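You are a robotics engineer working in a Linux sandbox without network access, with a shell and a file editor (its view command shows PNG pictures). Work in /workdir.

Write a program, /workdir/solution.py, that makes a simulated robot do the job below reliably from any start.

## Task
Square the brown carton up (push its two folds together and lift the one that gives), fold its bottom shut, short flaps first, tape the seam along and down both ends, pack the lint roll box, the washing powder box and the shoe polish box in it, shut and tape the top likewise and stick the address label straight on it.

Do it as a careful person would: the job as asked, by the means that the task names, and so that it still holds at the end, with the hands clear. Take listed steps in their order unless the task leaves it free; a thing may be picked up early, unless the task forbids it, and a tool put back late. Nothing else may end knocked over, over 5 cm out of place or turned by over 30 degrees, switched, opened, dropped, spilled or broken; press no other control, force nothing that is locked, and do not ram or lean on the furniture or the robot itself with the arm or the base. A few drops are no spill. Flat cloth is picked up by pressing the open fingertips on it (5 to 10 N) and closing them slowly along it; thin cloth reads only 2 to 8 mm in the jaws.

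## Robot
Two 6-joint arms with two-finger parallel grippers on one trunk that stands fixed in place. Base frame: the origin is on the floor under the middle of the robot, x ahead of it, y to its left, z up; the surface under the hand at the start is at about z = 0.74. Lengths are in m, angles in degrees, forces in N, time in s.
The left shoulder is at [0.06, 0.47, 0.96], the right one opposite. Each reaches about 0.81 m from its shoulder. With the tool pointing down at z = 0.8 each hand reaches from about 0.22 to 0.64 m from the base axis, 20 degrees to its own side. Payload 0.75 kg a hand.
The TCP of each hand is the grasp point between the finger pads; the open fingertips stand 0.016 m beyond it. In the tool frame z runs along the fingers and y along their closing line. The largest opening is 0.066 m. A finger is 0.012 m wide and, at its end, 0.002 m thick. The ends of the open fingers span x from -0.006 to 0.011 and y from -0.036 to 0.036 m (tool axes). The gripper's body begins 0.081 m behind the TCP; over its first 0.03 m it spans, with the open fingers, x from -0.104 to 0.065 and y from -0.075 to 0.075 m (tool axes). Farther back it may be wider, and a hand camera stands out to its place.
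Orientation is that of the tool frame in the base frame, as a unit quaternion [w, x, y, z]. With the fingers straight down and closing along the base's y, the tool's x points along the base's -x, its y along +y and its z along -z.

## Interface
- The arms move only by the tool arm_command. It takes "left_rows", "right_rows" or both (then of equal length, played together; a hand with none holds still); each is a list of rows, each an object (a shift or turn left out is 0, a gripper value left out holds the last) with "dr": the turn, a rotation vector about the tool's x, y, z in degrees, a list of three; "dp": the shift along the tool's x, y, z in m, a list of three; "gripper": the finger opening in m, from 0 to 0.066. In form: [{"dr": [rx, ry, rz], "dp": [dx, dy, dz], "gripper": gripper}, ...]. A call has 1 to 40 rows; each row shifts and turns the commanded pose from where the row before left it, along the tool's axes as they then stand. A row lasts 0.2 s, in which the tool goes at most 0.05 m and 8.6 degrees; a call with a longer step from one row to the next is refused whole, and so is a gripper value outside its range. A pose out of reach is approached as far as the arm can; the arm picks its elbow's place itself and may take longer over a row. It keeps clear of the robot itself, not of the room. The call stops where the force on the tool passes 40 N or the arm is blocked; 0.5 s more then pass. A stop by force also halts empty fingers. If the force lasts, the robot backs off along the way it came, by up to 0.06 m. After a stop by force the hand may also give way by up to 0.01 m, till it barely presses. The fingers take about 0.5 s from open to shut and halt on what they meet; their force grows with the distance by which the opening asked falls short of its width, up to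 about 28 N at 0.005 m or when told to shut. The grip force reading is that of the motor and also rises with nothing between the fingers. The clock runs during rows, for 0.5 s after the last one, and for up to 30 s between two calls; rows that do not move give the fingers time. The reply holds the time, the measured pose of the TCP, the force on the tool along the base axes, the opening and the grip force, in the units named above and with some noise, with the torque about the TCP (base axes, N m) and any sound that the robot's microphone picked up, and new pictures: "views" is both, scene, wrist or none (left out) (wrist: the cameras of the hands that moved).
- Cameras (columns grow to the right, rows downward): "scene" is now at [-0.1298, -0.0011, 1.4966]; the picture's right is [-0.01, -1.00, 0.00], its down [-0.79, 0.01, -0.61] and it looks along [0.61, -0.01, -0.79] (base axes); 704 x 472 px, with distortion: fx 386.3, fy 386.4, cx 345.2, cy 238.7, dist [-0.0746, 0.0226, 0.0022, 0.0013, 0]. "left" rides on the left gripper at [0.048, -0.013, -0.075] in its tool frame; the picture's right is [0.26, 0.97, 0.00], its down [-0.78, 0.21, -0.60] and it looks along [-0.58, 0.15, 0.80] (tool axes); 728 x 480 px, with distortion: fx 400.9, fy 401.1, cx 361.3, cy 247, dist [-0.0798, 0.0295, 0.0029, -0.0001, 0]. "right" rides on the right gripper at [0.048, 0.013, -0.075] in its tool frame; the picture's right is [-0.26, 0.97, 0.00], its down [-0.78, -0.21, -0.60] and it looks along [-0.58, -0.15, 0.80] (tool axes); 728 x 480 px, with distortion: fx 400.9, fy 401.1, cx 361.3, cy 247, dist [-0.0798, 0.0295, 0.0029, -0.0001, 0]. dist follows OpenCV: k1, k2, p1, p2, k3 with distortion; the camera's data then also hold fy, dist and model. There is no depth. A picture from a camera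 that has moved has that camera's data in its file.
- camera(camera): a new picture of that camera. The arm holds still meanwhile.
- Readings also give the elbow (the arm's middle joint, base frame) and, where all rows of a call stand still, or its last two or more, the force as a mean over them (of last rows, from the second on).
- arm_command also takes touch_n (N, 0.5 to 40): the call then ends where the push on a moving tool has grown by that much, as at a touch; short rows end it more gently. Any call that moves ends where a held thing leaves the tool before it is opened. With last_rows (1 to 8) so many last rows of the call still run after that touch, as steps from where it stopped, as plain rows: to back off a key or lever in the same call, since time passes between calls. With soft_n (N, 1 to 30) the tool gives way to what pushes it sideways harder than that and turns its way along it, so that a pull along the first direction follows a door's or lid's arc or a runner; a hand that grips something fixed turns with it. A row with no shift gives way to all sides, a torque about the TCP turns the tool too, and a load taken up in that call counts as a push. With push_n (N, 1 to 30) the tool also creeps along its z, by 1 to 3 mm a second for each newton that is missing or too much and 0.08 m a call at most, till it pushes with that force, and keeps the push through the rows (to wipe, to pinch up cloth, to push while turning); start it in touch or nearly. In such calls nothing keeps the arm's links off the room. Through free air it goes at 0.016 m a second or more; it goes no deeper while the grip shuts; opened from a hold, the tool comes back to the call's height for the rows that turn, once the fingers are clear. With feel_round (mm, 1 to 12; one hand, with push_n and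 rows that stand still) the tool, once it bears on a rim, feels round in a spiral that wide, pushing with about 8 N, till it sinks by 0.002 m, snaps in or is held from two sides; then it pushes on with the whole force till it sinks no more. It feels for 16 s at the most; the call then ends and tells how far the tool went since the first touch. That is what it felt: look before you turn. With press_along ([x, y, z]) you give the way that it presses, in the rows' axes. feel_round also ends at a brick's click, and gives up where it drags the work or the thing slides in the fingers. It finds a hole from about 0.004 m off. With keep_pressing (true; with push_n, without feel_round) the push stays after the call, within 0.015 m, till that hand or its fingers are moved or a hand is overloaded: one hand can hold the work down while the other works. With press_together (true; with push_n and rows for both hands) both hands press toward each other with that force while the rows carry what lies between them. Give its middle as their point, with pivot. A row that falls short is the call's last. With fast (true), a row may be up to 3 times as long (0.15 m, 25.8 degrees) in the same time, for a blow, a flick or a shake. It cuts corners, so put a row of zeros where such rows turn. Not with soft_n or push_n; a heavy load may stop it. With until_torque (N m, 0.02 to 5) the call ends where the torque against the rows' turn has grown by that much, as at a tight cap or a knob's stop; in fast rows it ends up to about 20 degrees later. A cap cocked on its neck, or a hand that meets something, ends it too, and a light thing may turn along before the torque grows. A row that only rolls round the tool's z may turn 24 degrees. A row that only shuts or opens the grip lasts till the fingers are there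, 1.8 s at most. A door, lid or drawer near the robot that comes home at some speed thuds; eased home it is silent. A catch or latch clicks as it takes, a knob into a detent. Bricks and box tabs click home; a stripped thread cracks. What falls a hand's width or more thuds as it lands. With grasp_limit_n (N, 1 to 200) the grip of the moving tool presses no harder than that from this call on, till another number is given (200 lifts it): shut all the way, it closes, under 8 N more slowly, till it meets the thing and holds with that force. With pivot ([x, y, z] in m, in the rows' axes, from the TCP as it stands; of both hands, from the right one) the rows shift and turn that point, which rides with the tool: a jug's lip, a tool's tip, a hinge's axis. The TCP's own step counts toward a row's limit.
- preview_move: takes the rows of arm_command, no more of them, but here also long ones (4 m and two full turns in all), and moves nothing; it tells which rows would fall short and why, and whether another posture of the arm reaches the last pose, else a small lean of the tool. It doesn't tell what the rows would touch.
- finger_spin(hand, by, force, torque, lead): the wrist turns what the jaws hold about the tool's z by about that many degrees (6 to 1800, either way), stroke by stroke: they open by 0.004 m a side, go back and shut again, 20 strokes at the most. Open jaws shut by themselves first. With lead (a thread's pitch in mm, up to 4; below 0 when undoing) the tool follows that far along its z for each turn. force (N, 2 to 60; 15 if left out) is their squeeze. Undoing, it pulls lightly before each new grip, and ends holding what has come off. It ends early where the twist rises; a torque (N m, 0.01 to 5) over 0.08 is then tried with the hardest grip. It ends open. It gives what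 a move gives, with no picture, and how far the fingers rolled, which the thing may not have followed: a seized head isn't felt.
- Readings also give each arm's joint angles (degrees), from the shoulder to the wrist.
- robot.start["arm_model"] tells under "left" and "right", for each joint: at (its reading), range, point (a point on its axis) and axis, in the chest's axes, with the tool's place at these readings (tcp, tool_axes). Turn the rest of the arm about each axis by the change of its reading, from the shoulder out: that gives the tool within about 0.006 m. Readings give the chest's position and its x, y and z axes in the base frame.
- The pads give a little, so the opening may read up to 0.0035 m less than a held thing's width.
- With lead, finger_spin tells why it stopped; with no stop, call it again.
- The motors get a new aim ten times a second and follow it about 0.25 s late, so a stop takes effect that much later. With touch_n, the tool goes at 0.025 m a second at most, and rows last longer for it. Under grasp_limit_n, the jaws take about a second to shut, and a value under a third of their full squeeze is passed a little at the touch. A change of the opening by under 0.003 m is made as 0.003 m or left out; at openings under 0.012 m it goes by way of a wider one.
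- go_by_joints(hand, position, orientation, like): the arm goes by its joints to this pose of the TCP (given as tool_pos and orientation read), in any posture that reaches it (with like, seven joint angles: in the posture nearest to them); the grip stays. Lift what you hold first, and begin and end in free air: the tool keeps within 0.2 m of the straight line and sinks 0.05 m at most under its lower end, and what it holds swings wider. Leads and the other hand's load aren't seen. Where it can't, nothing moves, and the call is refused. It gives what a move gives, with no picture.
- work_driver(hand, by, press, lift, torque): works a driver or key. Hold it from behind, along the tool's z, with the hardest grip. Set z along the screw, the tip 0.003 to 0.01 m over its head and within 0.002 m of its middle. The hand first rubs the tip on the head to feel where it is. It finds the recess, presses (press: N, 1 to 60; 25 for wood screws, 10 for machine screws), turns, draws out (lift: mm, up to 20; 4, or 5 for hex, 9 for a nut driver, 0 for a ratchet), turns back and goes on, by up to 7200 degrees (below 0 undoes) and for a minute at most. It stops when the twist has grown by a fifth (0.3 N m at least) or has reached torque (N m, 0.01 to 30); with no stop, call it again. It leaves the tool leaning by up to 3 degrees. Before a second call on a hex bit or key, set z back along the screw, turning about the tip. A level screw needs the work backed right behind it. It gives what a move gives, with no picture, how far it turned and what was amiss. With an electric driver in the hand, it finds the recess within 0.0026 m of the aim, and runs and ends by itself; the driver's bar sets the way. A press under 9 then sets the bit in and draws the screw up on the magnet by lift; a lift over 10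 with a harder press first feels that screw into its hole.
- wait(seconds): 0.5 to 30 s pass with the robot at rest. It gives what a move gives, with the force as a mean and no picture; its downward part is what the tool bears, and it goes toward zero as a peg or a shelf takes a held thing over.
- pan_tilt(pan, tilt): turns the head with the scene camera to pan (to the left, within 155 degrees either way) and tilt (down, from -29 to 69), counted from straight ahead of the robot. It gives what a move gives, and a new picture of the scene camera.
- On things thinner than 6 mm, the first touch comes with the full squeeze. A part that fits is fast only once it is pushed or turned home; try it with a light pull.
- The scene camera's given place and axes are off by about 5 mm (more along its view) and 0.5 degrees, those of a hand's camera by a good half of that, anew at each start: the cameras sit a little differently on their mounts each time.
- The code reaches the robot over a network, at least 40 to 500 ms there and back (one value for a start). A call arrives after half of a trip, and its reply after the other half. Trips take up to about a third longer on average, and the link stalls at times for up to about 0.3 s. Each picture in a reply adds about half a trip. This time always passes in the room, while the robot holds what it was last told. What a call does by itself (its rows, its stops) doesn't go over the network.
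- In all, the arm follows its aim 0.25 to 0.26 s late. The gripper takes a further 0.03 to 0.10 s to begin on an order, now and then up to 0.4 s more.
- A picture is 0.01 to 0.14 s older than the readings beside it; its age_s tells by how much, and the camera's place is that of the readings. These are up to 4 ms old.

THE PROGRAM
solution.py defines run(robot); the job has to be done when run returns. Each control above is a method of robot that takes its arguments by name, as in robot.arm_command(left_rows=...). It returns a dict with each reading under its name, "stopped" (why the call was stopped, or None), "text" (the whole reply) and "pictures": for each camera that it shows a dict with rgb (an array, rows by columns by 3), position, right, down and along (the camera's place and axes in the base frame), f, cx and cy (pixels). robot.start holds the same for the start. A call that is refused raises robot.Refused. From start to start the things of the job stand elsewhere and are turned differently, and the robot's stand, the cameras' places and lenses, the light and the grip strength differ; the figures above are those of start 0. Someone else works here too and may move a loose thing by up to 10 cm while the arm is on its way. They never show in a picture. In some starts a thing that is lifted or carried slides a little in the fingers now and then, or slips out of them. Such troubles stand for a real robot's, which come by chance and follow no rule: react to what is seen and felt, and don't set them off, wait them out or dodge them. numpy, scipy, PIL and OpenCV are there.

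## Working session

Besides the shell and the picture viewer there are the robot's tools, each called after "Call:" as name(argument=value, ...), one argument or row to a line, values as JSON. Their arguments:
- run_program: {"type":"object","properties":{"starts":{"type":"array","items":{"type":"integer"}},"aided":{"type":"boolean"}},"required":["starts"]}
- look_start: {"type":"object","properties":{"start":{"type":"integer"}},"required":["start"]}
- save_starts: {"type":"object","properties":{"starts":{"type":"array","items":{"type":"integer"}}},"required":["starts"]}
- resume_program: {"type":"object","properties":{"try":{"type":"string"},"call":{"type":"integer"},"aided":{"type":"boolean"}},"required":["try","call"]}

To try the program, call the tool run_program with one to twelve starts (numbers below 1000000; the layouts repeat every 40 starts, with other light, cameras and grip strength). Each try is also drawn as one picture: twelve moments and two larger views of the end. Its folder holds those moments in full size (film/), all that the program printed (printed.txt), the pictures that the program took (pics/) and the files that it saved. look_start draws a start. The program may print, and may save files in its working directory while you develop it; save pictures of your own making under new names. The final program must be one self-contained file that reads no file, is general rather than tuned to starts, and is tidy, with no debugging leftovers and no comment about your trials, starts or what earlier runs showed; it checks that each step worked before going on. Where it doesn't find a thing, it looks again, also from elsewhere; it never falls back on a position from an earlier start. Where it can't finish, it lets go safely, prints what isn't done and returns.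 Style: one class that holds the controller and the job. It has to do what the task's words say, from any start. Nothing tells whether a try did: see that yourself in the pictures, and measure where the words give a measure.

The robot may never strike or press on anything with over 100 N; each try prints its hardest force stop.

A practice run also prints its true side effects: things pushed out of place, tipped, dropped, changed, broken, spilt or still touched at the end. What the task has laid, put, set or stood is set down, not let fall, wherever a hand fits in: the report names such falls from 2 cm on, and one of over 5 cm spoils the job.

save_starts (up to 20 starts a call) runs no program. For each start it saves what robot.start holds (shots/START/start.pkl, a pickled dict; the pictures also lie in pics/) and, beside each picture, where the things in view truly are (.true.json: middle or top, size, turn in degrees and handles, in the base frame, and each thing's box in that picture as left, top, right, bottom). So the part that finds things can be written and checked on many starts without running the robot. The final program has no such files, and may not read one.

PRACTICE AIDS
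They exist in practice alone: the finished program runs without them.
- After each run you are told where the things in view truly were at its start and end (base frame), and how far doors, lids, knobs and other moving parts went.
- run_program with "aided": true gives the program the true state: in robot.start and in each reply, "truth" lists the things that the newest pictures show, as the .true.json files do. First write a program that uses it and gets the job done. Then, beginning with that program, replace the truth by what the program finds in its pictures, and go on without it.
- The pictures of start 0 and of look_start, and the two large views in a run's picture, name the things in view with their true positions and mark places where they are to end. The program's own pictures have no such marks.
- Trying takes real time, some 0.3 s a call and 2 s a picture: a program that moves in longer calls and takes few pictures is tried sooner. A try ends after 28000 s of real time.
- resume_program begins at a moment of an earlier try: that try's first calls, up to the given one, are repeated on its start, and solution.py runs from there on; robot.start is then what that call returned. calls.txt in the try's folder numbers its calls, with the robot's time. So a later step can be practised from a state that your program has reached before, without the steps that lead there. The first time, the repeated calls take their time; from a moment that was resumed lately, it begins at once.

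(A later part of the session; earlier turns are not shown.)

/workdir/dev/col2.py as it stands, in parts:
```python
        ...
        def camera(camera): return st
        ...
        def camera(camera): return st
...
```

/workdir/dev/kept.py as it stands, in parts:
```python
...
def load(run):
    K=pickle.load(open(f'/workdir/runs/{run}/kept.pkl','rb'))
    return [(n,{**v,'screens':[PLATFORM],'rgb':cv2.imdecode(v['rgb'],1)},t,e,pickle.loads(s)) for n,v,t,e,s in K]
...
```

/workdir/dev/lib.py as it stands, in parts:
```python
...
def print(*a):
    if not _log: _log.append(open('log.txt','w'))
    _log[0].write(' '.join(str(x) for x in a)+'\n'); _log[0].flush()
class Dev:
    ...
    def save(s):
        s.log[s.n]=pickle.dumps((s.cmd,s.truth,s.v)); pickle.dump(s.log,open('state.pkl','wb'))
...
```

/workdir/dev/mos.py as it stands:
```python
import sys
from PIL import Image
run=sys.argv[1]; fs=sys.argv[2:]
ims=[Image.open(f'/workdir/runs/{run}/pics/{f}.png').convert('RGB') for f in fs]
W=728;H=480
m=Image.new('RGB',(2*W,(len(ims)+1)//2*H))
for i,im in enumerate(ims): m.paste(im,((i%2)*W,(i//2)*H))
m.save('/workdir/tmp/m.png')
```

View /workdir/runs/195_start251/film.png

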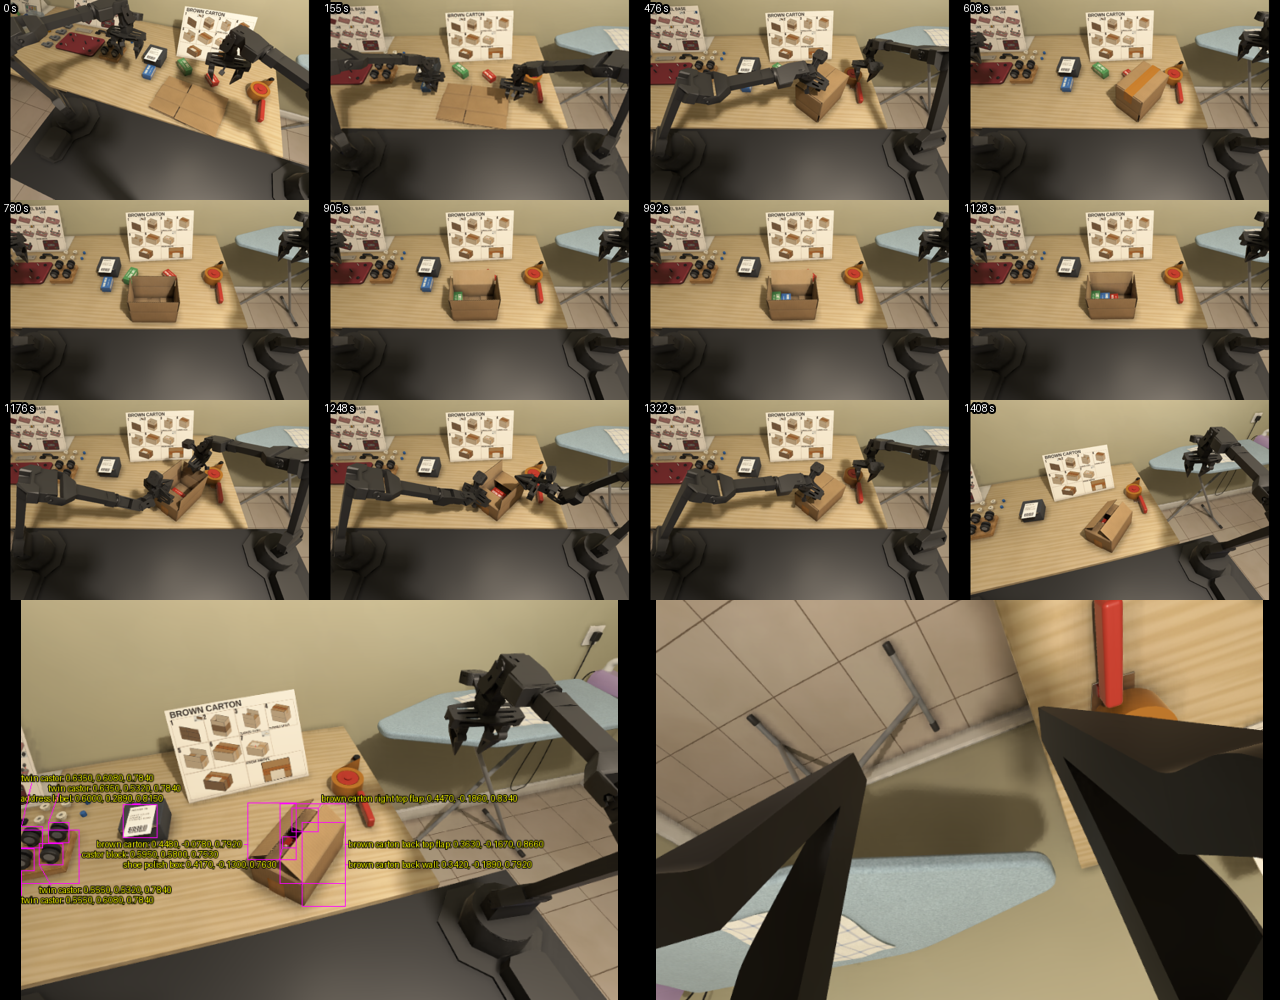

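View /workdir/runs/195_start259/film.png

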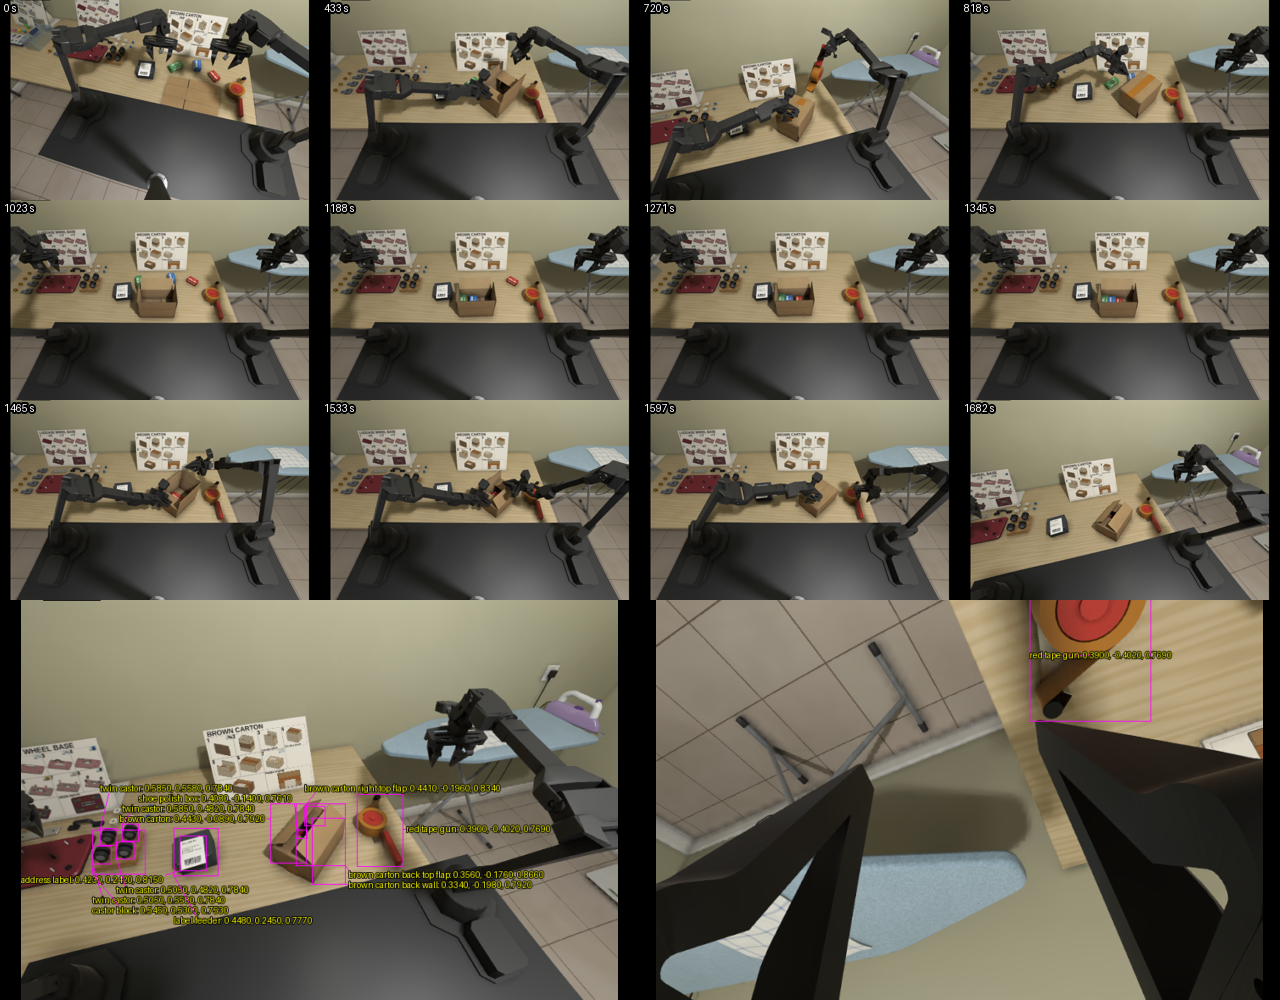

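```bash
cd /workdir && for s in 251 259; do tail -48 runs/195_start$s/calls.txt | awk '{printf "%s:%s:%s ",$1,$2,substr($4,1,3)}'; echo; ls runs/195_start$s/pics/*.png | sed 's/.*\///' | sort -n | tail -8 | tr '\n' ' '; echo; done; cat src/d_ctrl.py
```

```text
675:1308.3:arm 676:1310.6:arm 677:1312.4:arm 678:1313.5:go_ 679:1315.1:go_ 680:1316.6:go_ 681:1317.8:go_ 682:1319.4:go_ 683:1321.0:go_ 684:1321.8:go_ 685:1321.9:cam 686:1322.0:cam 687:1324.0:arm 688:1325.0:arm 689:1328.6:arm 690:1333.2:arm 691:1334.6:arm 692:1336.6:arm 693:1341.7:arm 694:1342.5:go_ 695:1342.6:cam 696:1346.0:arm 697:1347.3:pan 698:1347.5:cam 699:1351.3:arm 700:1352.3:arm 701:1353.3:arm 702:1354.4:arm 703:1357.6:arm 704:1359.8:arm 705:1362.5:arm 706:1364.7:arm 707:1367.3:arm 708:1369.8:arm 709:1371.4:arm 710:1374.8:arm 711:1379.8:arm 712:1380.7:go_ 713:1387.2:arm 714:1388.6:arm 715:1390.4:arm 716:1396.7:arm 717:1397.5:go_ 718:1399.1:arm 719:1400.8:arm 720:1402.2:arm 721:1407.3:arm 722:1408.2:go_ 
684_scene.png 694_scene.png 706_scene.png 720_right.png 721_scene.png 730_scene.png 732_scene.png 733_left.png 
810:1575.4:arm 811:1579.9:arm 812:1581.6:arm 813:1583.8:arm 814:1585.8:arm 815:1586.9:arm 816:1588.5:go_ 817:1590.1:go_ 818:1591.8:go_ 819:1596.1:arm 820:1597.0:go_ 821:1597.1:cam 822:1597.3:cam 823:1599.4:arm 824:1600.4:arm 825:1603.9:arm 826:1608.0:arm 827:1609.5:arm 828:1611.8:arm 829:1616.4:arm 830:1617.2:go_ 831:1617.4:cam 832:1620.9:arm 833:1622.2:pan 834:1622.5:cam 835:1626.1:arm 836:1627.2:arm 837:1628.2:arm 838:1630.5:arm 839:1632.8:arm 840:1635.5:arm 841:1637.7:arm 842:1640.4:arm 843:1642.9:arm 844:1644.7:arm 845:1648.0:arm 846:1652.5:arm 847:1653.4:go_ 848:1660.7:arm 849:1662.2:arm 850:1663.8:arm 851:1670.2:arm 852:1671.1:go_ 853:1672.7:arm 854:1674.5:arm 855:1676.0:arm 856:1681.1:arm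 857:1681.9:go_ 
825_scene.png 834_scene.png 846_scene.png 860_right.png 861_scene.png 870_scene.png 872_scene.png 873_left.png 


class Packer:
    """The controller of the two arms, and the job."""

    def __init__(self, robot):
        self.robot, self.reading, self.heard = robot, robot.start, []
        self.error = {camera: np.zeros(12) for camera in HANDS + ("scene",)}
        self.opening = {hand: OPEN for hand in HANDS}
        self.held = {hand: np.zeros((0, 4)) for hand in HANDS}
        self.payload = {hand: (0.0, NONE) for hand in HANDS}
        self.felt = {hand: 0.0 for hand in HANDS}
        self.aim, self.aim_joints, self.sent, self.trim, self.drag = {}, {}, {}, {}, {}
        self.obstacles = {"platform": block((-0.117, 0, 0.79), 0, (0.6, 1.3, 0.086)),
                          "leaflets": block((0.96, 0, 0.85), 0, (0.4, 2, 0.3)),
                          "other work": block((0.6, 0.7, 0.78), 0, (0.56, 0.6, 0.1)),
                          "head": block((-0.25, 0, 1.3), 0, (0.3, 0.16, 0.9))}
        self.wood, self.things, self.way_back, self.filled = {}, {}, {}, LONG - 0.003
        self.carton = self.height = self.lower = self.gun = self.gun_home = self.gun_found = self.least_swing = None
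        for hand in HANDS:
            self.adopt(hand)

    # Readings

    def call(self, control, **arguments):
        reply = getattr(self.robot, control)(**arguments)
        if "left_tool_pos" in reply:
            self.reading = reply
        self.heard += [line for line in reply["text"].split("\n") if line.startswith("heard")]
        if self.gun is not None and self.width("right") < 0.012:
            self.gun = None
            for hand in HANDS:
                self.adopt(hand)
            raise GunDropped("the tape gun has slipped from the hand")
        return reply

    def read_pose(self, hand):
        w, x, y, z = self.reading[hand + "_orientation"]
        return np.array(self.reading[hand + "_tool_pos"]), Rotation.from_quat([x, y, z, w]).as_matrix()

    def joints(self, hand):
        """The true joint angles; the finer reading of the tool's pose sharpens them."""
        q = np.delete(self.reading[hand + "_joint angles"], 2)
        (place, axes), model = self.read_pose(hand), forward(hand, q)
        q = q + joint_change(hand, q, place - model[0], to_vector(axes @ model[1].T))
        return q + self.error[hand][:6]

    def pose(self, hand):
        return at(*forward(hand, self.joints(hand))[:2], NONE)

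    def point(self, hand, tool_point=TIP):
        place, axes, _ = self.pose(hand)
        return place + axes @ tool_point

    def width(self, hand):
        return self.reading[hand + "_width"]

    def adopt(self, hand):
        """Takes the hand's present pose as its aim, as the robot does after a stop."""
        self.aim_joints[hand], self.aim[hand], self.sent[hand] = self.joints(hand), self.pose(hand), self.read_pose(hand)
        self.trim[hand], self.drag[hand] = np.zeros(6), np.zeros(6)

    def shoot(self, camera, head=None):
        """A picture with its camera's pose as read; head is the pan and tilt for the scene camera."""
        if head is None or np.abs(np.subtract(self.reading["head pan, tilt"], head)).max() < 1:
            picture = self.call("camera", camera=camera)["pictures"][camera]
        else:
            picture = self.call("pan_tilt", pan=float(head[0]), tilt=float(head[1]))["pictures"][camera]
        shot = {key: picture[key] for key in ("f", "fy", "cx", "cy", "dist")}
        shot.update(camera=camera, rgb=np.ascontiguousarray(picture["rgb"], np.uint8), place=np.array(picture["position"]),
                    axes=frame(np.array(picture["along"]), x=np.array(picture["right"])), screens=[PLATFORM],
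                    arms=[self.spheres(hand, self.joints(hand)) for hand in HANDS])
        if camera in HANDS:
            shot["q"] = self.joints(camera) - self.error[camera][:6]
        return shot

    # Room for the arms

    def spheres(self, hand, q, opening=None):
        """The hand, what it holds, the forearm and the upper arm (last twelve rows)."""
        tcp, axes, elbow, wrist = forward(hand, q)
        tool = np.r_[hand_spheres(self.opening[hand] if opening is None else opening), self.held[hand]]
        return np.r_[placed(tool, (tcp, axes)), rod(wrist, elbow, 0.042, 7), rod(elbow, shoulder(hand), 0.045, 5)]

    def room(self, hand, path, opening=None, ignore=(), extra=(), fingers=True, partner=True):
        """The least distance from anything at each posture of a path."""
        boxes = [box for name, box in self.obstacles.items() if not name.startswith(tuple(ignore))] + list(extra)
        others = rod(shoulder(hand), shoulder(hand) - 0.12 * Z, 0.08, 3)
        if partner:
            others = np.r_[others, self.spheres(OTHER[hand], self.aim_joints[OTHER[hand]])]
        gaps = []
        for q in path:
            body = self.spheres(hand, q, opening)[0 if fingers else 10:]
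            gap = min(gap_between(body[:-8], others), gap_between(body[:-13], body[-4:]),
                      (body[:, 2] - body[:, 3]).min() - TABLE, *(gap_to(body[:-2], box) for box in boxes))
            gaps.append(min(gap, gap_between(body, others[3:])) if partner else gap)
        return np.array(gaps)

    def trace(self, hand, waypoints, start=None):
        """The joint paths that follow waypoints: from a start, or with reach to spare for each bend of the wrist."""
        dense = [waypoints[0]]
        for a, b in zip(waypoints, waypoints[1:]):
            count = steps(a, b, 0.03, 12)
            dense += [between(a, b, (i + 1) / count) for i in range(count)]
        paths = []
        for q in inverse(hand, dense[0]) if start is None else [start]:
            path = []
            for waypoint in dense:
                last, q = q, nearest(hand, waypoint, q, 0.008 if start is None else 0)
                if q is None or margin(q - self.error[hand][:6]) < 2 or np.abs(q - last).max() > 50:
                    break
                path.append(q)
            else:
                paths.append(np.array(path))
        return paths

    def workable(self, hand, waypoints, least=0.004, **options):
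        return any(ease(path) > 0.15 and self.room(hand, path, partner=False, **options).min() > least
                   for path in self.trace(hand, waypoints))

    def easiest(self, hand, choices, enough=0.6):
        """The first list of waypoints that the arm follows with enough ease, or else the one with the most."""
        return max(choices,
                   key=lambda waypoints: min(enough, max((ease(path) for path in self.trace(hand, waypoints)), default=-9)))

    def route(self, hand, goal):
        """Postures that lead through free air to the goal."""
        start, random = self.aim_joints[hand], np.random.default_rng(0)
        ends = self.room(hand, [start, goal]) - 0.004

        def free(a, b):
            path = np.linspace(a, b, int(np.abs(b - a).max() / 4) + 2)
            need = np.minimum(ends[0] + 0.001 * np.abs(path - start).max(1), ends[1] + 0.001 * np.abs(path - goal).max(1))
            return all(self.room(hand, [path[i]])[0] >= min(need[i], 0.03) for i in random.permutation(len(path)))

        if free(start, goal):
            return [goal]
        trees = [[start]], [[goal]]
        for attempt in range(3000):
            near, far = trees[attempt % 2], trees[1 - attempt % 2]
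            branch = near[random.integers(len(near)) if attempt > 150 else 0]
            via = branch[-1] + random.random() * (far[0][0] - branch[-1]) * (attempt % 3 > 0)
            via = via + random.normal(size=6) * vec(15, 15, 15, 25, 20, 25) * min(2, 0.4 + attempt / 100)
            if margin(via) < 8 or via[2] < 20 or not free(branch[-1], via):
                continue
            near.append(branch + [via])
            for other in sorted(far, key=lambda b: np.abs(b[-1] - via).sum())[:2] + far[:1]:
                if free(via, other[-1]):
                    way = near[-1] + other[::-1]
                    return (way[::-1] if attempt % 2 else way)[1:]
        raise Failed(f"the {hand} arm finds no free way")

    # Motion

    def command(self, hand, q, load):
        """The pose to ask for, so that the soft joints come to q and the tool exerts the load."""
        self.drag[hand] = np.clip(self.drag[hand] + (q - self.aim_joints[hand]) / 0.5, -1, 1)
        self.aim_joints[hand] = q
        weight, centre = self.payload[hand]
        load = load + np.r_[weight * Z, np.cross(forward(hand, q)[1] @ centre, weight * Z)]
        ask = (q - self.error[hand][:6] + SAG * own_weight(hand, q) + FRICTION * self.drag[hand] + self.trim[hand]
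               + jacobian(hand, q).T @ load / STIFFNESS)
        return forward(hand, np.clip(ask, LIMITS[:, 0] + 0.3, LIMITS[:, 1] - 0.3))[:2]

    def play(self, poses, grip, **options):
        """Sends the hands through lists of commanded poses; false if the robot stopped short."""
        rows = {hand: [] for hand in poses}
        for goals in zip(*poses.values()):
            legs = {hand: (at(*self.sent[hand], NONE), at(*goal, NONE)) for hand, goal in zip(poses, goals)}
            count = max(steps(a, b, 0.048, 8.3) for a, b in legs.values())
            for (hand, (a, b)), i in itertools.product(legs.items(), range(count)):
                (place, axes), self.sent[hand] = self.sent[hand], between(a, b, (i + 1) / count)[:2]
                rows[hand].append({"dp": (axes.T @ (self.sent[hand][0] - place)).tolist(),
                                   "dr": to_vector(axes.T @ self.sent[hand][1]).tolist(),
                                   **({"gripper": float(grip[hand])} if hand in grip else {})})
        self.opening.update(grip)
        for first in range(0, len(rows[next(iter(rows))]), 40):
            reply = self.call("arm_command", **{hand + "_rows": rows[hand][first:first + 40] for hand in rows}, **options)
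            if reply["stopped"] or "out of reach" in reply["text"]:
                for hand in rows:
                    self.adopt(hand)
                return False
        return True

    def move(self, paths, step=0.02, angle=6, grip=None, hold=0, **options):
        """Moves the hands together along equally long lists of waypoints, by so much a row."""
        aims = {hand: [(self.aim[hand], self.aim_joints[hand])] for hand in paths}
        for goals in zip(*paths.values()):
            legs = {hand: (aims[hand][-1][0], goal) for hand, goal in zip(paths, goals)}
            count = max(max(steps(a, b, step, angle), int(np.linalg.norm(b[2][:3] - a[2][:3]) / 3)) for a, b in legs.values())
            for (hand, (a, b)), i in itertools.product(legs.items(), range(count)):
                waypoint = between(a, b, (i + 1) / count)
                q = nearest(hand, waypoint, aims[hand][-1][1], -0.008)
                if q is None or margin(q - self.error[hand][:6]) < -3:
                    raise Failed(f"the {hand} arm can't follow its path")
                aims[hand].append((waypoint, q))
        poses = {}
        for hand, path in aims.items():
            poses[hand] = [self.command(hand, q, waypoint[2]) for waypoint, q in path[1:]]
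            poses[hand] += poses[hand][-1:] * hold
            self.aim[hand] = path[-1][0]
        return self.play(poses, grip or {}, **options)

    def go(self, hand, *waypoints, grip=None, **options):
        return self.move({hand: waypoints}, grip=None if grip is None else {hand: grip}, **options)

    def shift(self, hand, by, **options):
        return self.go(hand, shifted(self.aim[hand], by), **options)

    def set_grip(self, hand, opening, force=200):
        return self.go(hand, self.aim[hand], grip=opening, hold=3 if force == 200 else 6, grasp_limit_n=force)

    def settle(self, *hands, within=0.002, but=(), rounds=4):
        """Trims the command till the fingertips are at their aim, except along the given directions."""
        for _ in range(rounds):
            astray = {}
            for hand in hands:
                place, axes, _ = self.pose(hand)
                miss, twist = self.aim[hand][0] - place, to_vector(self.aim[hand][1] @ axes.T)
                for direction in but:
                    miss, twist = miss - direction * (direction @ miss), NONE
                if np.linalg.norm(miss) > within or np.linalg.norm(twist) > 600 * within:
                    change = joint_change(hand, self.aim_joints[hand], miss, twist)
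                    turning_back = change * np.sign(self.drag[hand]) < -0.1
                    self.drag[hand] = np.where(turning_back, 0.35 * np.sign(change), self.drag[hand])
                    self.trim[hand] = np.clip(self.trim[hand] + 0.8 * change, -4, 4)
                    astray[hand] = [self.aim[hand]]
            if not astray or not self.move(astray, hold=1):
                return

    def jump(self, hand, q):
        """Goes to a posture nearby by the joints, which also ties the rows' commanded pose down anew."""
        self.trim[hand] = np.zeros(6)
        place, axes = self.sent[hand] = self.command(hand, q, np.zeros(6))
        self.aim[hand] = at(*forward(hand, q)[:2], NONE)
        x, y, z, w = Rotation.from_matrix(axes).as_quat().tolist()
        try:
            stopped = self.call("go_by_joints", hand=hand, position=place.tolist(), orientation=[w, x, y, z],
                                like=np.insert(q - self.error[hand][:6], 2, 0).tolist())["stopped"]
        except self.robot.Refused:
            stopped = True
        if stopped:
            self.adopt(hand)
        return not stopped

    def swing(self, hand, goal):
        """Turns the joints evenly to a posture. Rows leave the bend of a straight wrist open, so it passes that by the joints."""
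        def rest_of_way():
            return np.linspace(self.aim_joints[hand], goal, int(np.abs(goal - self.aim_joints[hand]).max() / 6) + 2)

        if np.abs(rest_of_way()[:, 4]).min() < 15 and all(self.jump(hand, q) for q in rest_of_way()[:0:-10][::-1]):
            return True
        return (self.play({hand: [self.command(hand, q, np.zeros(6)) for q in rest_of_way()[1:]]}, {})
                and np.abs(self.joints(hand) - goal).max() < 40)

    def travel(self, hand, goal, grip=None):
        """Takes the arm through free air to a posture."""
        if grip is not None and grip != self.opening[hand]:
            self.set_grip(hand, grip)
        for _ in range(4):
            if all(self.swing(hand, via) for via in self.route(hand, goal)):
                self.jump(hand, goal)
                if np.abs(self.joints(hand) - goal).max() < 15:
                    return
            log("astray", self.joints(hand), goal)
            self.adopt(hand)
        raise Failed(f"the {hand} arm is held up on its way")

    def approach(self, hand, waypoints, grip=None):
        """Travels to the first waypoint, in the posture in which the arm can best follow them all."""
        paths = self.trace(hand, waypoints)
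        if not paths:
            raise Failed(f"the {hand} arm can't reach its work")
        best = max(paths, key=lambda path: ease(path) - np.abs(path[0] - self.aim_joints[hand]).sum() / 1500)
        self.travel(hand, best[0], grip)

    def rest(self, *hands):
        for hand in hands:
            if np.abs(self.aim_joints[hand] - REST).max() > 1:
                self.travel(hand, REST)

    def calibrate(self):
        """Finds the offsets of the joints and camera mounts from pictures taken in many postures."""
        self.obstacles["unseen"] = block((0.5, 0, 0.78), 0, (0.7, 1.4, 0.1))
        self.rest(*HANDS)
        shots = [self.shoot("scene", head) for head in ((15, 50), (-15, 50), (0, 55))]
        for hand in HANDS:
            for q in SURVEY:
                self.travel(hand, q)
                shots.append(self.shoot(hand))
            self.rest(hand)
        self.error, counts = adjust_bundle(shots)
        if counts[:2].min() < 100 or counts[2] < 20:
            raise Failed("the cameras could not be calibrated")
        for hand in HANDS:
            self.aim_joints[hand] = self.aim_joints[hand] + self.error[hand][:6]
            self.aim[hand] = at(*forward(hand, self.aim_joints[hand])[:2], NONE)
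        for camera, error in self.error.items():
            self.wood[camera] = wood_colour([corrected(shot, error) for shot in shots if shot["camera"] == camera])
```

```bash
cd /workdir && python dev/mos.py 195_start251 732_scene 733_left 720_right 730_scene && cp tmp/m.png tmp/m1.png; python dev/mos.py 195_start259 872_scene 873_left 860_right 870_scene; grep -n "TAIL\|ON_TOP\|^SEAM\|^ROLLER\|^SLIP\|^GRIP\|^NOSE\|DANGLING" src/a_head.py src/c_things.py; sed -n 85,137p src/c_things.py
cat > solution.py <<'E'
import numpy as np
def run(robot):
    print(robot.start['text'][:900])
    for c in ('scene','right'):
        r=robot.camera(camera=c)
        for t in r['truth']:
            if 'gun' in t['name'] or 'carton' in t['name'] or 'tape' in t['name']: print({k:v for k,v in t.items() if k in('name','centre','yaw','tilt','handles','now')})
E
```

```text
src/c_things.py:18:GRIP, ROLLER_RADIUS, ROLLER_END, ON_TOP, TAIL = vec(-0.066, -0.018, -0.003), 0.0125, 0.0265, 0.0115, -0.052
src/c_things.py:19:NOSE, SLIP, DANGLING = 0.15, (-0.012, -0.004), vec(0.47, -0.37, 1.12)
src/c_things.py:21:SEAM = ((-0.16, 0.035, 15), (-0.16, TAIL, 18), (-0.126, 0.015, 18), (0, ON_TOP, 4),
src/c_things.py:22:        (0.11, ON_TOP, -45), (0.145, -0.006, -50), (0.145, -0.018, -63))
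def gun_shape(origin, axes):
    top, bottom = disc(ROLL + 0.0235 * Z, np.eye(3), 0.053), disc(ROLL - 0.0235 * Z, np.eye(3), 0.053)
    handle = cuboid(HANDLE, np.eye(3), (0.063, 0.0105, 0.013))
    tape = [np.array([a - 0.0235 * Z, b - 0.0235 * Z, b + 0.0235 * Z, a + 0.0235 * Z])
            for a, b in ((vec(0.076, 0.04, 0.001), vec(0.124, -0.059, 0.001)),
                         (vec(0.124, -0.059, 0.001), ROLLER + vec(0.008, -0.012, 0)))]
    faces = [top, bottom] + handle + tape + [np.array([top[i - 1], top[i], bottom[i], bottom[i - 1]]) for i in range(16)]
    edges = np.r_[rims([top, bottom, disc(ROLL + 0.0235 * Z, np.eye(3), 0.037)] + handle),
                  [face[pair] for face in tape for pair in ([0, 1], [2, 3])]]
    return [origin + face @ axes.T for face in faces], origin + edges @ axes.T


def lying_gun(p, lie):
    """The origin and axes of the gun on the table; its lie is its roll from hub up."""
    pitch, height = LIES[lie]
    return vec(p[0], p[1], TABLE + height), turn(Z, p[2]) @ turn(Y, -pitch) @ turn(X, lie)


def gun_model(lie):
    return lambda p: gun_shape(*lying_gun(p, lie))


def gun_in_hand(p):
    """The gun's origin and axes in the tool's: p is its swing, lean and twist in the jaws and its slip along x and z."""
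    axes = (turn(Z, p[1]) @ turn(X, p[2]) @ turn(Y, p[0] - 90) @ DOWN @ turn(Z, 180)).T
    return -axes @ (GRIP + vec(p[3], 0, p[4])), axes


def carton_faces(centre, along, across, up, upper, lower):
    """The walls and flaps. Flap angles go by side: ahead along, back along, ahead across, back across."""
    faces = []
    for k, (out, edge, hinge) in enumerate(((along * LONG, across * SHORT, WALL - 0.003),
                                            (-along * LONG, across * SHORT, WALL - 0.003),
                                            (across * SHORT, along * LONG, WALL), (-across * SHORT, along * LONG, WALL))):
        inward = unit(np.cross(up, edge))
        inward *= -np.sign(inward @ out)
        faces.append(quad(centre + out, edge, up * hinge))
        for way, angle in ((up, upper[k]), (-up, lower[k])):
            flap = (way * cos(angle) + inward * sin(angle)) * (FLAP + 0.003 * sin(angle)**2) / 2
            faces.append(quad(centre + out + way * hinge + flap, edge * (0.96 if k < 2 else 0.995), flap))
    return faces


def carton_model(height, lower):
    """The standing carton: p is its middle, heading, skew and the angles of its upper flaps."""
    def model(p):
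        faces = carton_faces(vec(p[0], p[1], height), heading(p[2]), heading(p[2] + 90 + p[3]), Z, p[4:], [lower] * 4)
        return faces, rims(faces)
    return model


MODELS = {"gun": (gun_model(0), "gun", 0.2), "label": (label_model, "white", 0.3), "flat": (flat_model, "card", 0.12),
          **{name: (box_model(size), colour, 0.24) for name, (colour, size) in GOODS.items()}}
```

View /workdir/tmp/m1.png

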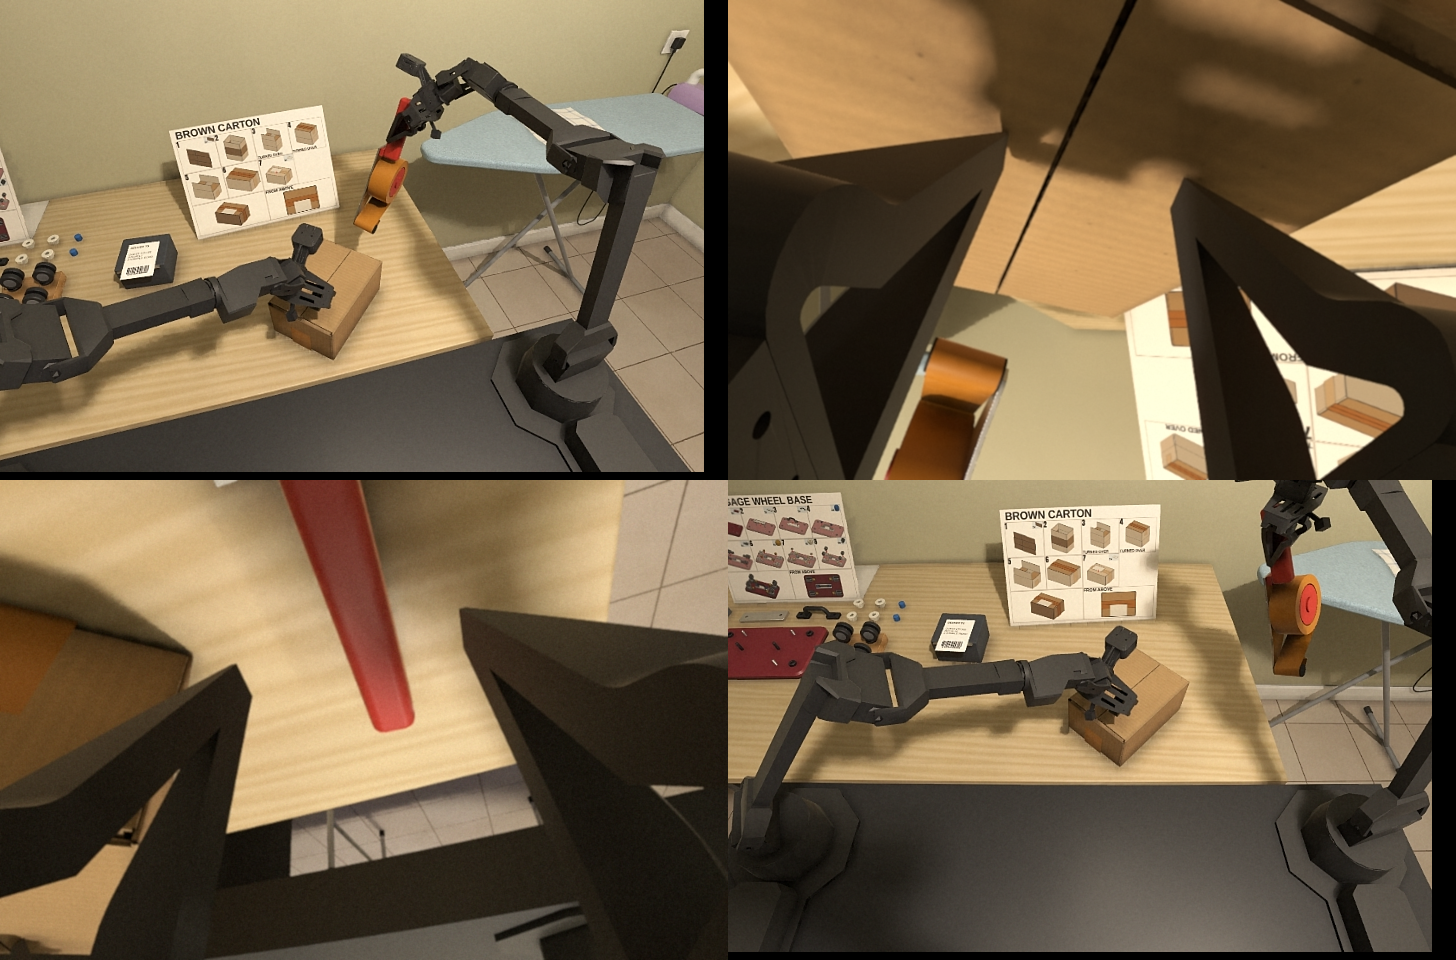

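Call:
resume_program(
  try="195_start251",
  call=707,
  aided=true,
)

```text
start 251: the program ran to its end; ended at 1367 s after 2 calls; force stops 0; side effects: post carton back top is still touched; post carton front top is still touched; picture: runs/196_start251/film.png
truly, at the start (base frame, m): brown carton middle [0.385, 0.077, 0.742], turned -99.0 degrees; lint roll box middle [0.61, 0.091, 0.763], turned 134.0 degrees; brown carton inside top [0.341, 0.084, 0.818], turned -99.0 degrees; washing powder box middle [0.5, 0.282, 0.76], turned -92.0 degrees; shoe polish box middle [0.57, -0.087, 0.758], turned -52.0 degrees; address label middle [0.6, 0.289, 0.815], turned -94.0 degrees; brown carton back wall middle [0.36, -0.071, 0.751], turned to 178.0 degrees (shut 90.0, open 0.0); brown carton back bottom flap middle [0.273, -0.056, 0.751], turned to 0.0 degrees (shut 90.0, open 0.0); brown carton back top flap middle [0.448, -0.086, 0.751], turned to 0.0 degrees (shut 90.0, open 0.0); brown carton front bottom flap middle [0.298, 0.091, 0.742], turned to 0.0 degrees (shut 90.0, open 0.0); brown carton front top flap middle [0.473, 0.062, 0.742], turned to 0.0 degrees (shut 90.0, open 0.0); brown carton left wall middle [0.391, 0.111, 0.748], turned to 2.0 degrees (shut 90.0, open 0.0); brown carton left bottom flap middle [0.307, 0.125, 0.748], turned to 0.0 degrees (shut 90.0, open 0.0); brown carton left top flap middle [0.475, 0.097, 0.748], turned to 0.0 degrees (shut 90.0, open 0.0); label feeder middle [0.626, 0.287, 0.777], turned -94.0 degrees; twin castor middle [0.555, 0.532, 0.784], turned -90.0 degrees
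truly, at the end (base frame, m): brown carton middle [0.45, -0.078, 0.792], turned -45.0 degrees; lint roll box middle [0.348, -0.059, 0.771], turned 136.0 degrees; washing powder box middle [0.384, -0.093, 0.767], turned 136.0 degrees; address label middle [0.6, 0.289, 0.815], turned -94.0 degrees; brown carton left top flap middle [0.344, -0.081, 0.839], turned to 89.6 degrees (shut 90.0, open 0.0); brown carton front top flap middle [0.423, -0.105, 0.844], turned to 88.9 degrees (shut 90.0, open 0.0); brown carton back top flap middle [0.37, -0.162, 0.843], turned to 89.4 degrees (shut 90.0, open 0.0); brown carton left wall middle [0.317, -0.055, 0.792], turned to 89.0 degrees (shut 90.0, open 0.0); brown carton left bottom flap middle [0.344, -0.081, 0.745], turned to 89.7 degrees (shut 90.0, open 0.0); brown carton back wall middle [0.343, -0.189, 0.792], turned to 91.0 degrees (shut 90.0, open 0.0); brown carton right top flap middle [0.449, -0.186, 0.834], turned to 97.9 degrees (shut 90.0, open 0.0); brown carton front bottom flap middle [0.423, -0.105, 0.742], turned to 90.0 degrees (shut 90.0, open 0.0); brown carton right wall middle [0.476, -0.213, 0.792], turned to 89.0 degrees (shut 90.0, open 0.0); red tape gun middle [0.706, -0.448, 0.776], turned 105.0 degrees; leaflet middle [0.825, -0.033, 0.873], turned -85.0 degrees
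truly, parts that move: brown carton back wall turns from 90 (shut) to 0 (open) degrees: 178 at the start, 45 to 178 on the way, 91 at the end; brown carton back bottom flap turns from 90 (shut) to 0 (open) degrees: 0 at the start, -9.7 to 90.3 on the way, 90 at the end; brown carton back top flap turns from 90 (shut) to 0 (open) degrees: 0 at the start, -0.7 to 90.7 on the way, 89.4 at the end; brown carton front bottom flap turns from 90 (shut) to 0 (open) degrees: 0 at the start, 0 to 90.9 on the way, 90 at the end; brown carton front top flap turns from 90 (shut) to 0 (open) degrees: 0 at the start, -86.6 to 90.3 on the way, 88.9 at the end; brown carton left wall turns from 90 (shut) to 0 (open) degrees: 2 at the start, 2 to 135 on the way, 89 at the end; brown carton left bottom flap turns from 90 (shut) to 0 (open) degrees: 0 at the start, -13.4 to 102.4 on the way, 89.7 at the end; brown carton left top flap turns from 90 (shut) to 0 (open) degrees: 0 at the start, -14.5 to 100.3 on the way, 89.6 at the end
st position: [0.0, -0.0, 0.9598]
chest axes: [[1.0, 0.0, 0.0001], [0.0, 1.0, -0.0001], [-0.0001, 0.0001, 1.0]]
head pan, tilt: [-15.0, 44.9]
{'name': 'brown carton', 'centre': [0.45, -0.078, 0.792], 'yaw': -45.0, 'tilt': 90}
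{'name': 'brown carton inside', 'yaw': -45.0}
{'name': 'brown carton left top flap', 'centre': [0.344, -0.081, 0.839], 'handles': [[0.366, -0.102, 0.84]], 'now': 89.6}
{'name': 'brown carton front top flap', 'centre': [0.423, -0.105, 0.844], 'handles': [[0.402, -0.126, 0.844]], 'now': 88.9}
{'name': 'brown carton back top flap', 'centre': [0.37, -0.162, 0.843], 'handles': [[0.391, -0.141, 0.844]], 'now': 89.4}
{'name': 'brown carton left wall', 'centre': [0.317, -0.055, 0.792], 'now': 89.0}
{'name': 'brown carton left bottom flap', 'centre': [0.344, -0.081, 0.745], 'handles': [[0.349, -0.119, 0.745]], 'now': 89.7}
{'name': 'brown carton back wall', 'centre': [0.343, -0.189, 0.792], 'now': 91.0}
{'name': 'brown carton right top flap', 'centre': [0.449, -0.186, 0.834], 'handles': [[0.427, -0.166, 0.83]], 'now': 97.9}
{'name': 'brown carton front bottom flap', 'centre': [0.423, -0.105, 0.742], 'handles': [[0.376, -0.101, 0.742]], 'now': 90.0}
{'name': 'red tape gun', 'centre': [0.706, -0.448, 0.776], 'yaw': 105.0, 'tilt': 106, 'handles': [[0.718, -0.521, 0.716]]}
{'name': 'brown carton', 'centre': [0.45, -0.078, 0.792], 'yaw': -45.0, 'tilt': 90}
{'name': 'brown carton left top flap', 'centre': [0.344, -0.081, 0.839], 'handles': [[0.366, -0.102, 0.84]], 'now': 89.6}
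{'name': 'brown carton front top flap', 'centre': [0.423, -0.105, 0.844], 'handles': [[0.402, -0.126, 0.844]], 'now': 88.9}
{'name': 'brown carton back top flap', 'centre': [0.37, -0.162, 0.843], 'handles': [[0.391, -0.141, 0.844]], 'now': 89.4}
{'name': 'brown carton left wall', 'centre': [0.317, -0.055, 0.792], 'now': 89.0}
{'name': 'brown carton left bottom flap', 'centre': [0.344, -0.081, 0.745], 'handles': [[0.349, -0.119, 0.745]], 'now': 89.7}
{'name': 'brown carton back wall', 'centre': [0.343, -0.189, 0.792], 'now': 91.0}
{'name': 'brown carton right top flap', 'centre': [0.449, -0.186, 0.834], 'handles': [[0.427, -0.166, 0.83]], 'now': 97.9}
{'name': 'brown carton front bottom flap', 'centre': [0.423, -0.105, 0.742], 'handles': [[0.376, -0.101, 0.742]], 'now': 90.0}
{'name': 'brown carton right wall', 'centre': [0.476, -0.213, 0.792], 'now': 89.0}
{'name': 'red tape gun', 'centre': [0.706, -0.448, 0.776], 'yaw': 105.0, 'tilt': 106, 'handles': [[0.718, -0.521, 0.716]]}
```

```bash
cd /workdir; cp tmp/m.png tmp/m2.png; ls runs/196_start251/pics; head -20 runs/196_start251/printed.txt; python dev/mos.py 196_start251 $(ls runs/196_start251/pics | grep png | sed 's/.png//' | tail -4)
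```

```text
768_scene.json
768_scene.png
769_right.json
769_right.png
time: 1366.2
left_tool_pos: [0.3618, -0.088, 0.8613]
left_orientation: [0.262, 0.3, 0.913, -0.089]
left_force: [-2.6, 4.0, 4.9]
left_moment: [-0.05, 0.03, -0.03]
left_width: 0.045
left_finger_force: 0.3
left_joint angles: [66.3, 45.5, 0.0, 63.3, -21.7, 44.6, 41.8]
left_elbow: [0.1631, 0.2359, 1.1281]
right_tool_pos: [0.5169, -0.2151, 0.9847]
right_orientation: [0.122, -0.295, 0.868, 0.381]
right_force: [-3.8, 0.3, 0.4]
right_moment: [-0.04, -0.14, -0.11]
right_width: 0.0
right_finger_force: 25.5
right_joint angles: [13.3, 25.8, 0.0, 80.4, 49.6, 70.2, -40.6]
right_elbow: [0.2391, -0.428, 1.2039]
right joints allow a turn about the tool's z of: [210.0, -130.0]
chest position: [0.0, -0.0, 0.9598]
chest axes: [[1.0, 0.0, 0.0001], [0.0, 1.0, -0.0001], [-0.0001, 0.0001, 1.0]]
```

View /workdir/tmp/m.png

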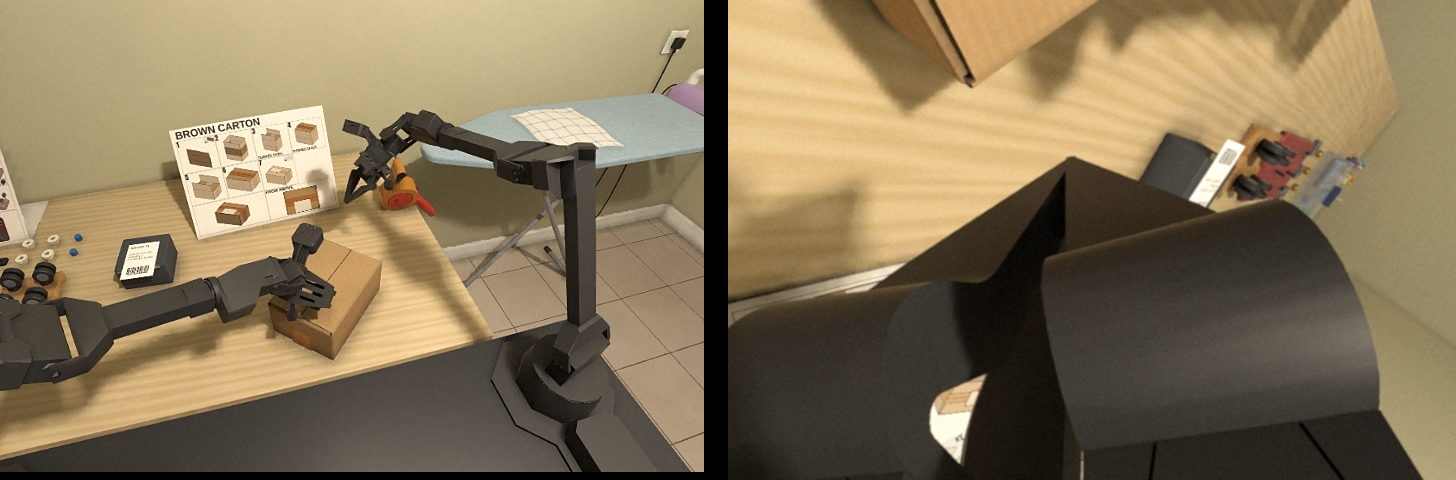

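```bash
cd /workdir && python - <<'E'
import glob,re,json,numpy as np,cv2
from PIL import Image
tiles=[]
for r in sorted(glob.glob('runs/19[45]_*')):
    fs=sorted(glob.glob(r+'/pics/*_right.png'),key=lambda s:int(re.search(r'(\d+)_right',s).group(1)))
    c=[]
    for f in fs:
        j=json.load(open(f[:-4]+'.json'))
        if j['position'][1]<-0.27 and j['position'][2]<1.0 and j['position'][0]<0.45: c.append(f)
    f=c[-1]; im=np.array(Image.open(f).convert('RGB'))
    t=cv2.resize(im,(480,316)); cv2.putText(t,r[-8:]+' '+f.split('/')[-1],(5,20),0,0.6,(0,255,255),2); tiles.append(t)
Image.fromarray(np.vstack([np.hstack(tiles[i:i+3]) for i in range(0,12,3)])).save('tmp/m.png')
E
```

```text
Traceback (most recent call last):
  File "<stdin>", line 10, in <module>
IndexError: list index out of range
```

View /workdir/tmp/m.png

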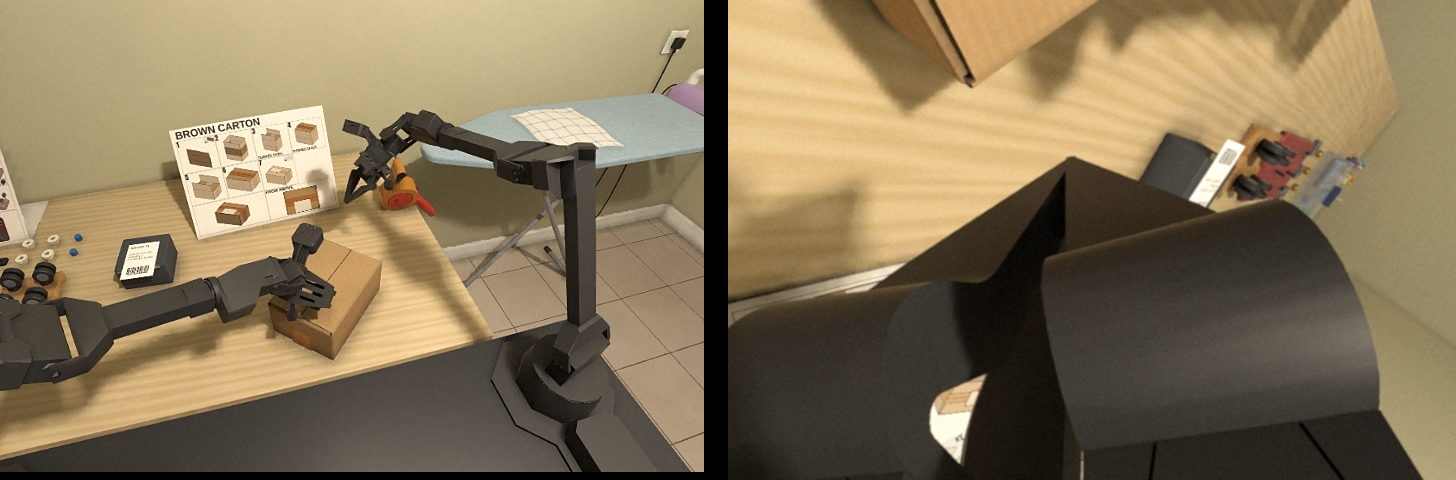

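```bash
cd /workdir && cat > dev/farend.py <<'E'
import glob,sys
for a in sys.argv[1:]:
  for r in sorted(glob.glob(f'/workdir/runs/{a}*')):
    C=[l.split() for l in open(r+'/calls.txt') if l[0].isdigit()]
    for i,c in enumerate(C[:-12]):
        if c[3]=='pan_tilt' and C[i+1][3]=='camera' and C[i-2][3]=='camera' and C[i-1][3]=='arm_command' and all(x[3]=='arm_command' for x in C[i+2:i+9]):
            j=i+2
            while j<len(C) and C[j][3]=='arm_command': j+=1
            print(r.split('/')[-1],i,' '.join(f"{float(C[k][1])-float(C[k-1][1]):.1f}" for k in range(i+2,j)))
E
python dev/farend.py 187 194 195; cat runs/195_start251/pics/720_right.json
```

```text
187_start207 273 4.2 2.5 2.5 1.4 1.7 1.3 1.2 3.5 1.3
187_start207 742 4.2 1.4 2.4 2.5 1.5 1.3 2.8 1.2
187_start220 388 3.9 1.0 2.2 2.3 1.2 2.4 1.0
187_start220 878 3.8 2.2 2.2 1.4 1.0 2.7 1.0
187_start224 253 4.1 1.3 2.6 2.5 1.5 2.7 1.3
187_start236 276 4.1 1.2 2.4 2.4 1.4 2.7 1.2
187_start236 734 4.1 1.3 2.3 2.4 1.4 1.2 2.8 1.2
194_start241 286 3.9 2.2 2.2 1.2 1.0 1.0 0.9 2.8 1.0
194_start241 849 3.8 1.0 2.2 2.2 1.1 1.0 2.6 1.2
194_start242 294 4.5 1.4 1.4 1.4 1.3 2.6 2.6 1.6 2.8 1.4
194_start242 382 4.5 1.3 2.6 2.6 1.6 2.8 1.4
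194_start242 862 4.4 1.4 2.6 2.6 1.6 1.3 1.4 1.4 3.4 1.4
194_start243 296 4.3 2.5 2.5 1.6 1.3 1.3 3.1 1.3
194_start243 814 4.0 2.6 2.5 1.5 1.3 2.9 1.3
194_start244 787 4.4 1.4 2.6 2.6 1.6 2.8 1.5
194_start245 361 4.1 1.2 2.4 2.4 1.4 2.6 1.3
194_start245 791 3.9 1.2 2.4 2.3 1.4 1.2 2.8 1.2
194_start246 272 3.8 1.1 2.2 2.3 1.2 1.0 1.0 1.1 3.0 1.1
194_start246 769 3.8 1.1 2.2 2.3 1.2 1.5 2.7 1.0
195_start248 293 4.1 1.2 2.4 2.4 1.5 1.1 1.2 1.2 3.2 1.2
195_start248 820 4.2 2.3 2.4 1.4 1.2 2.8 1.2
195_start251 250 3.8 2.3 2.2 1.2 1.0 1.1 2.6 1.0
195_start251 696 3.8 1.0 1.0 1.1 3.2 2.2 2.7 2.2 2.6 2.5 1.6 3.4 5.0
195_start259 274 3.7 1.0 2.3 2.8 2.7 2.2 1.3 1.1 1.0 1.2 3.5 1.2
195_start259 832 3.6 1.1 1.0 2.3 2.3 2.7 2.2 2.7 2.5 1.8 3.3 4.5
195_start266 294 3.5 1.1 2.2 2.2 1.2 2.4 1.0
195_start266 797 3.8 1.0 2.3 2.2 1.2 1.0 2.6 1.0
195_start270 300 3.8 2.2 2.2 1.2 1.2 1.2 1.2 3.8 1.0
195_start270 766 3.5 1.0 2.2 2.2 1.2 2.4 1.0
{"position": [0.5241, -0.3912, 0.9079], "right": [-0.3878, -0.9217, -0.0104], "down": [-0.5883, 0.2388, 0.7725], "along": [-0.7095, 0.3057, -0.6349], "f": 400.9, "cx": 361.3, "cy": 247.0, "fy": 401.1, "dist": [-0.0798, 0.0295, 0.0029, -0.0001, 0], "model": "radial", "age_s": 0.05}
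```

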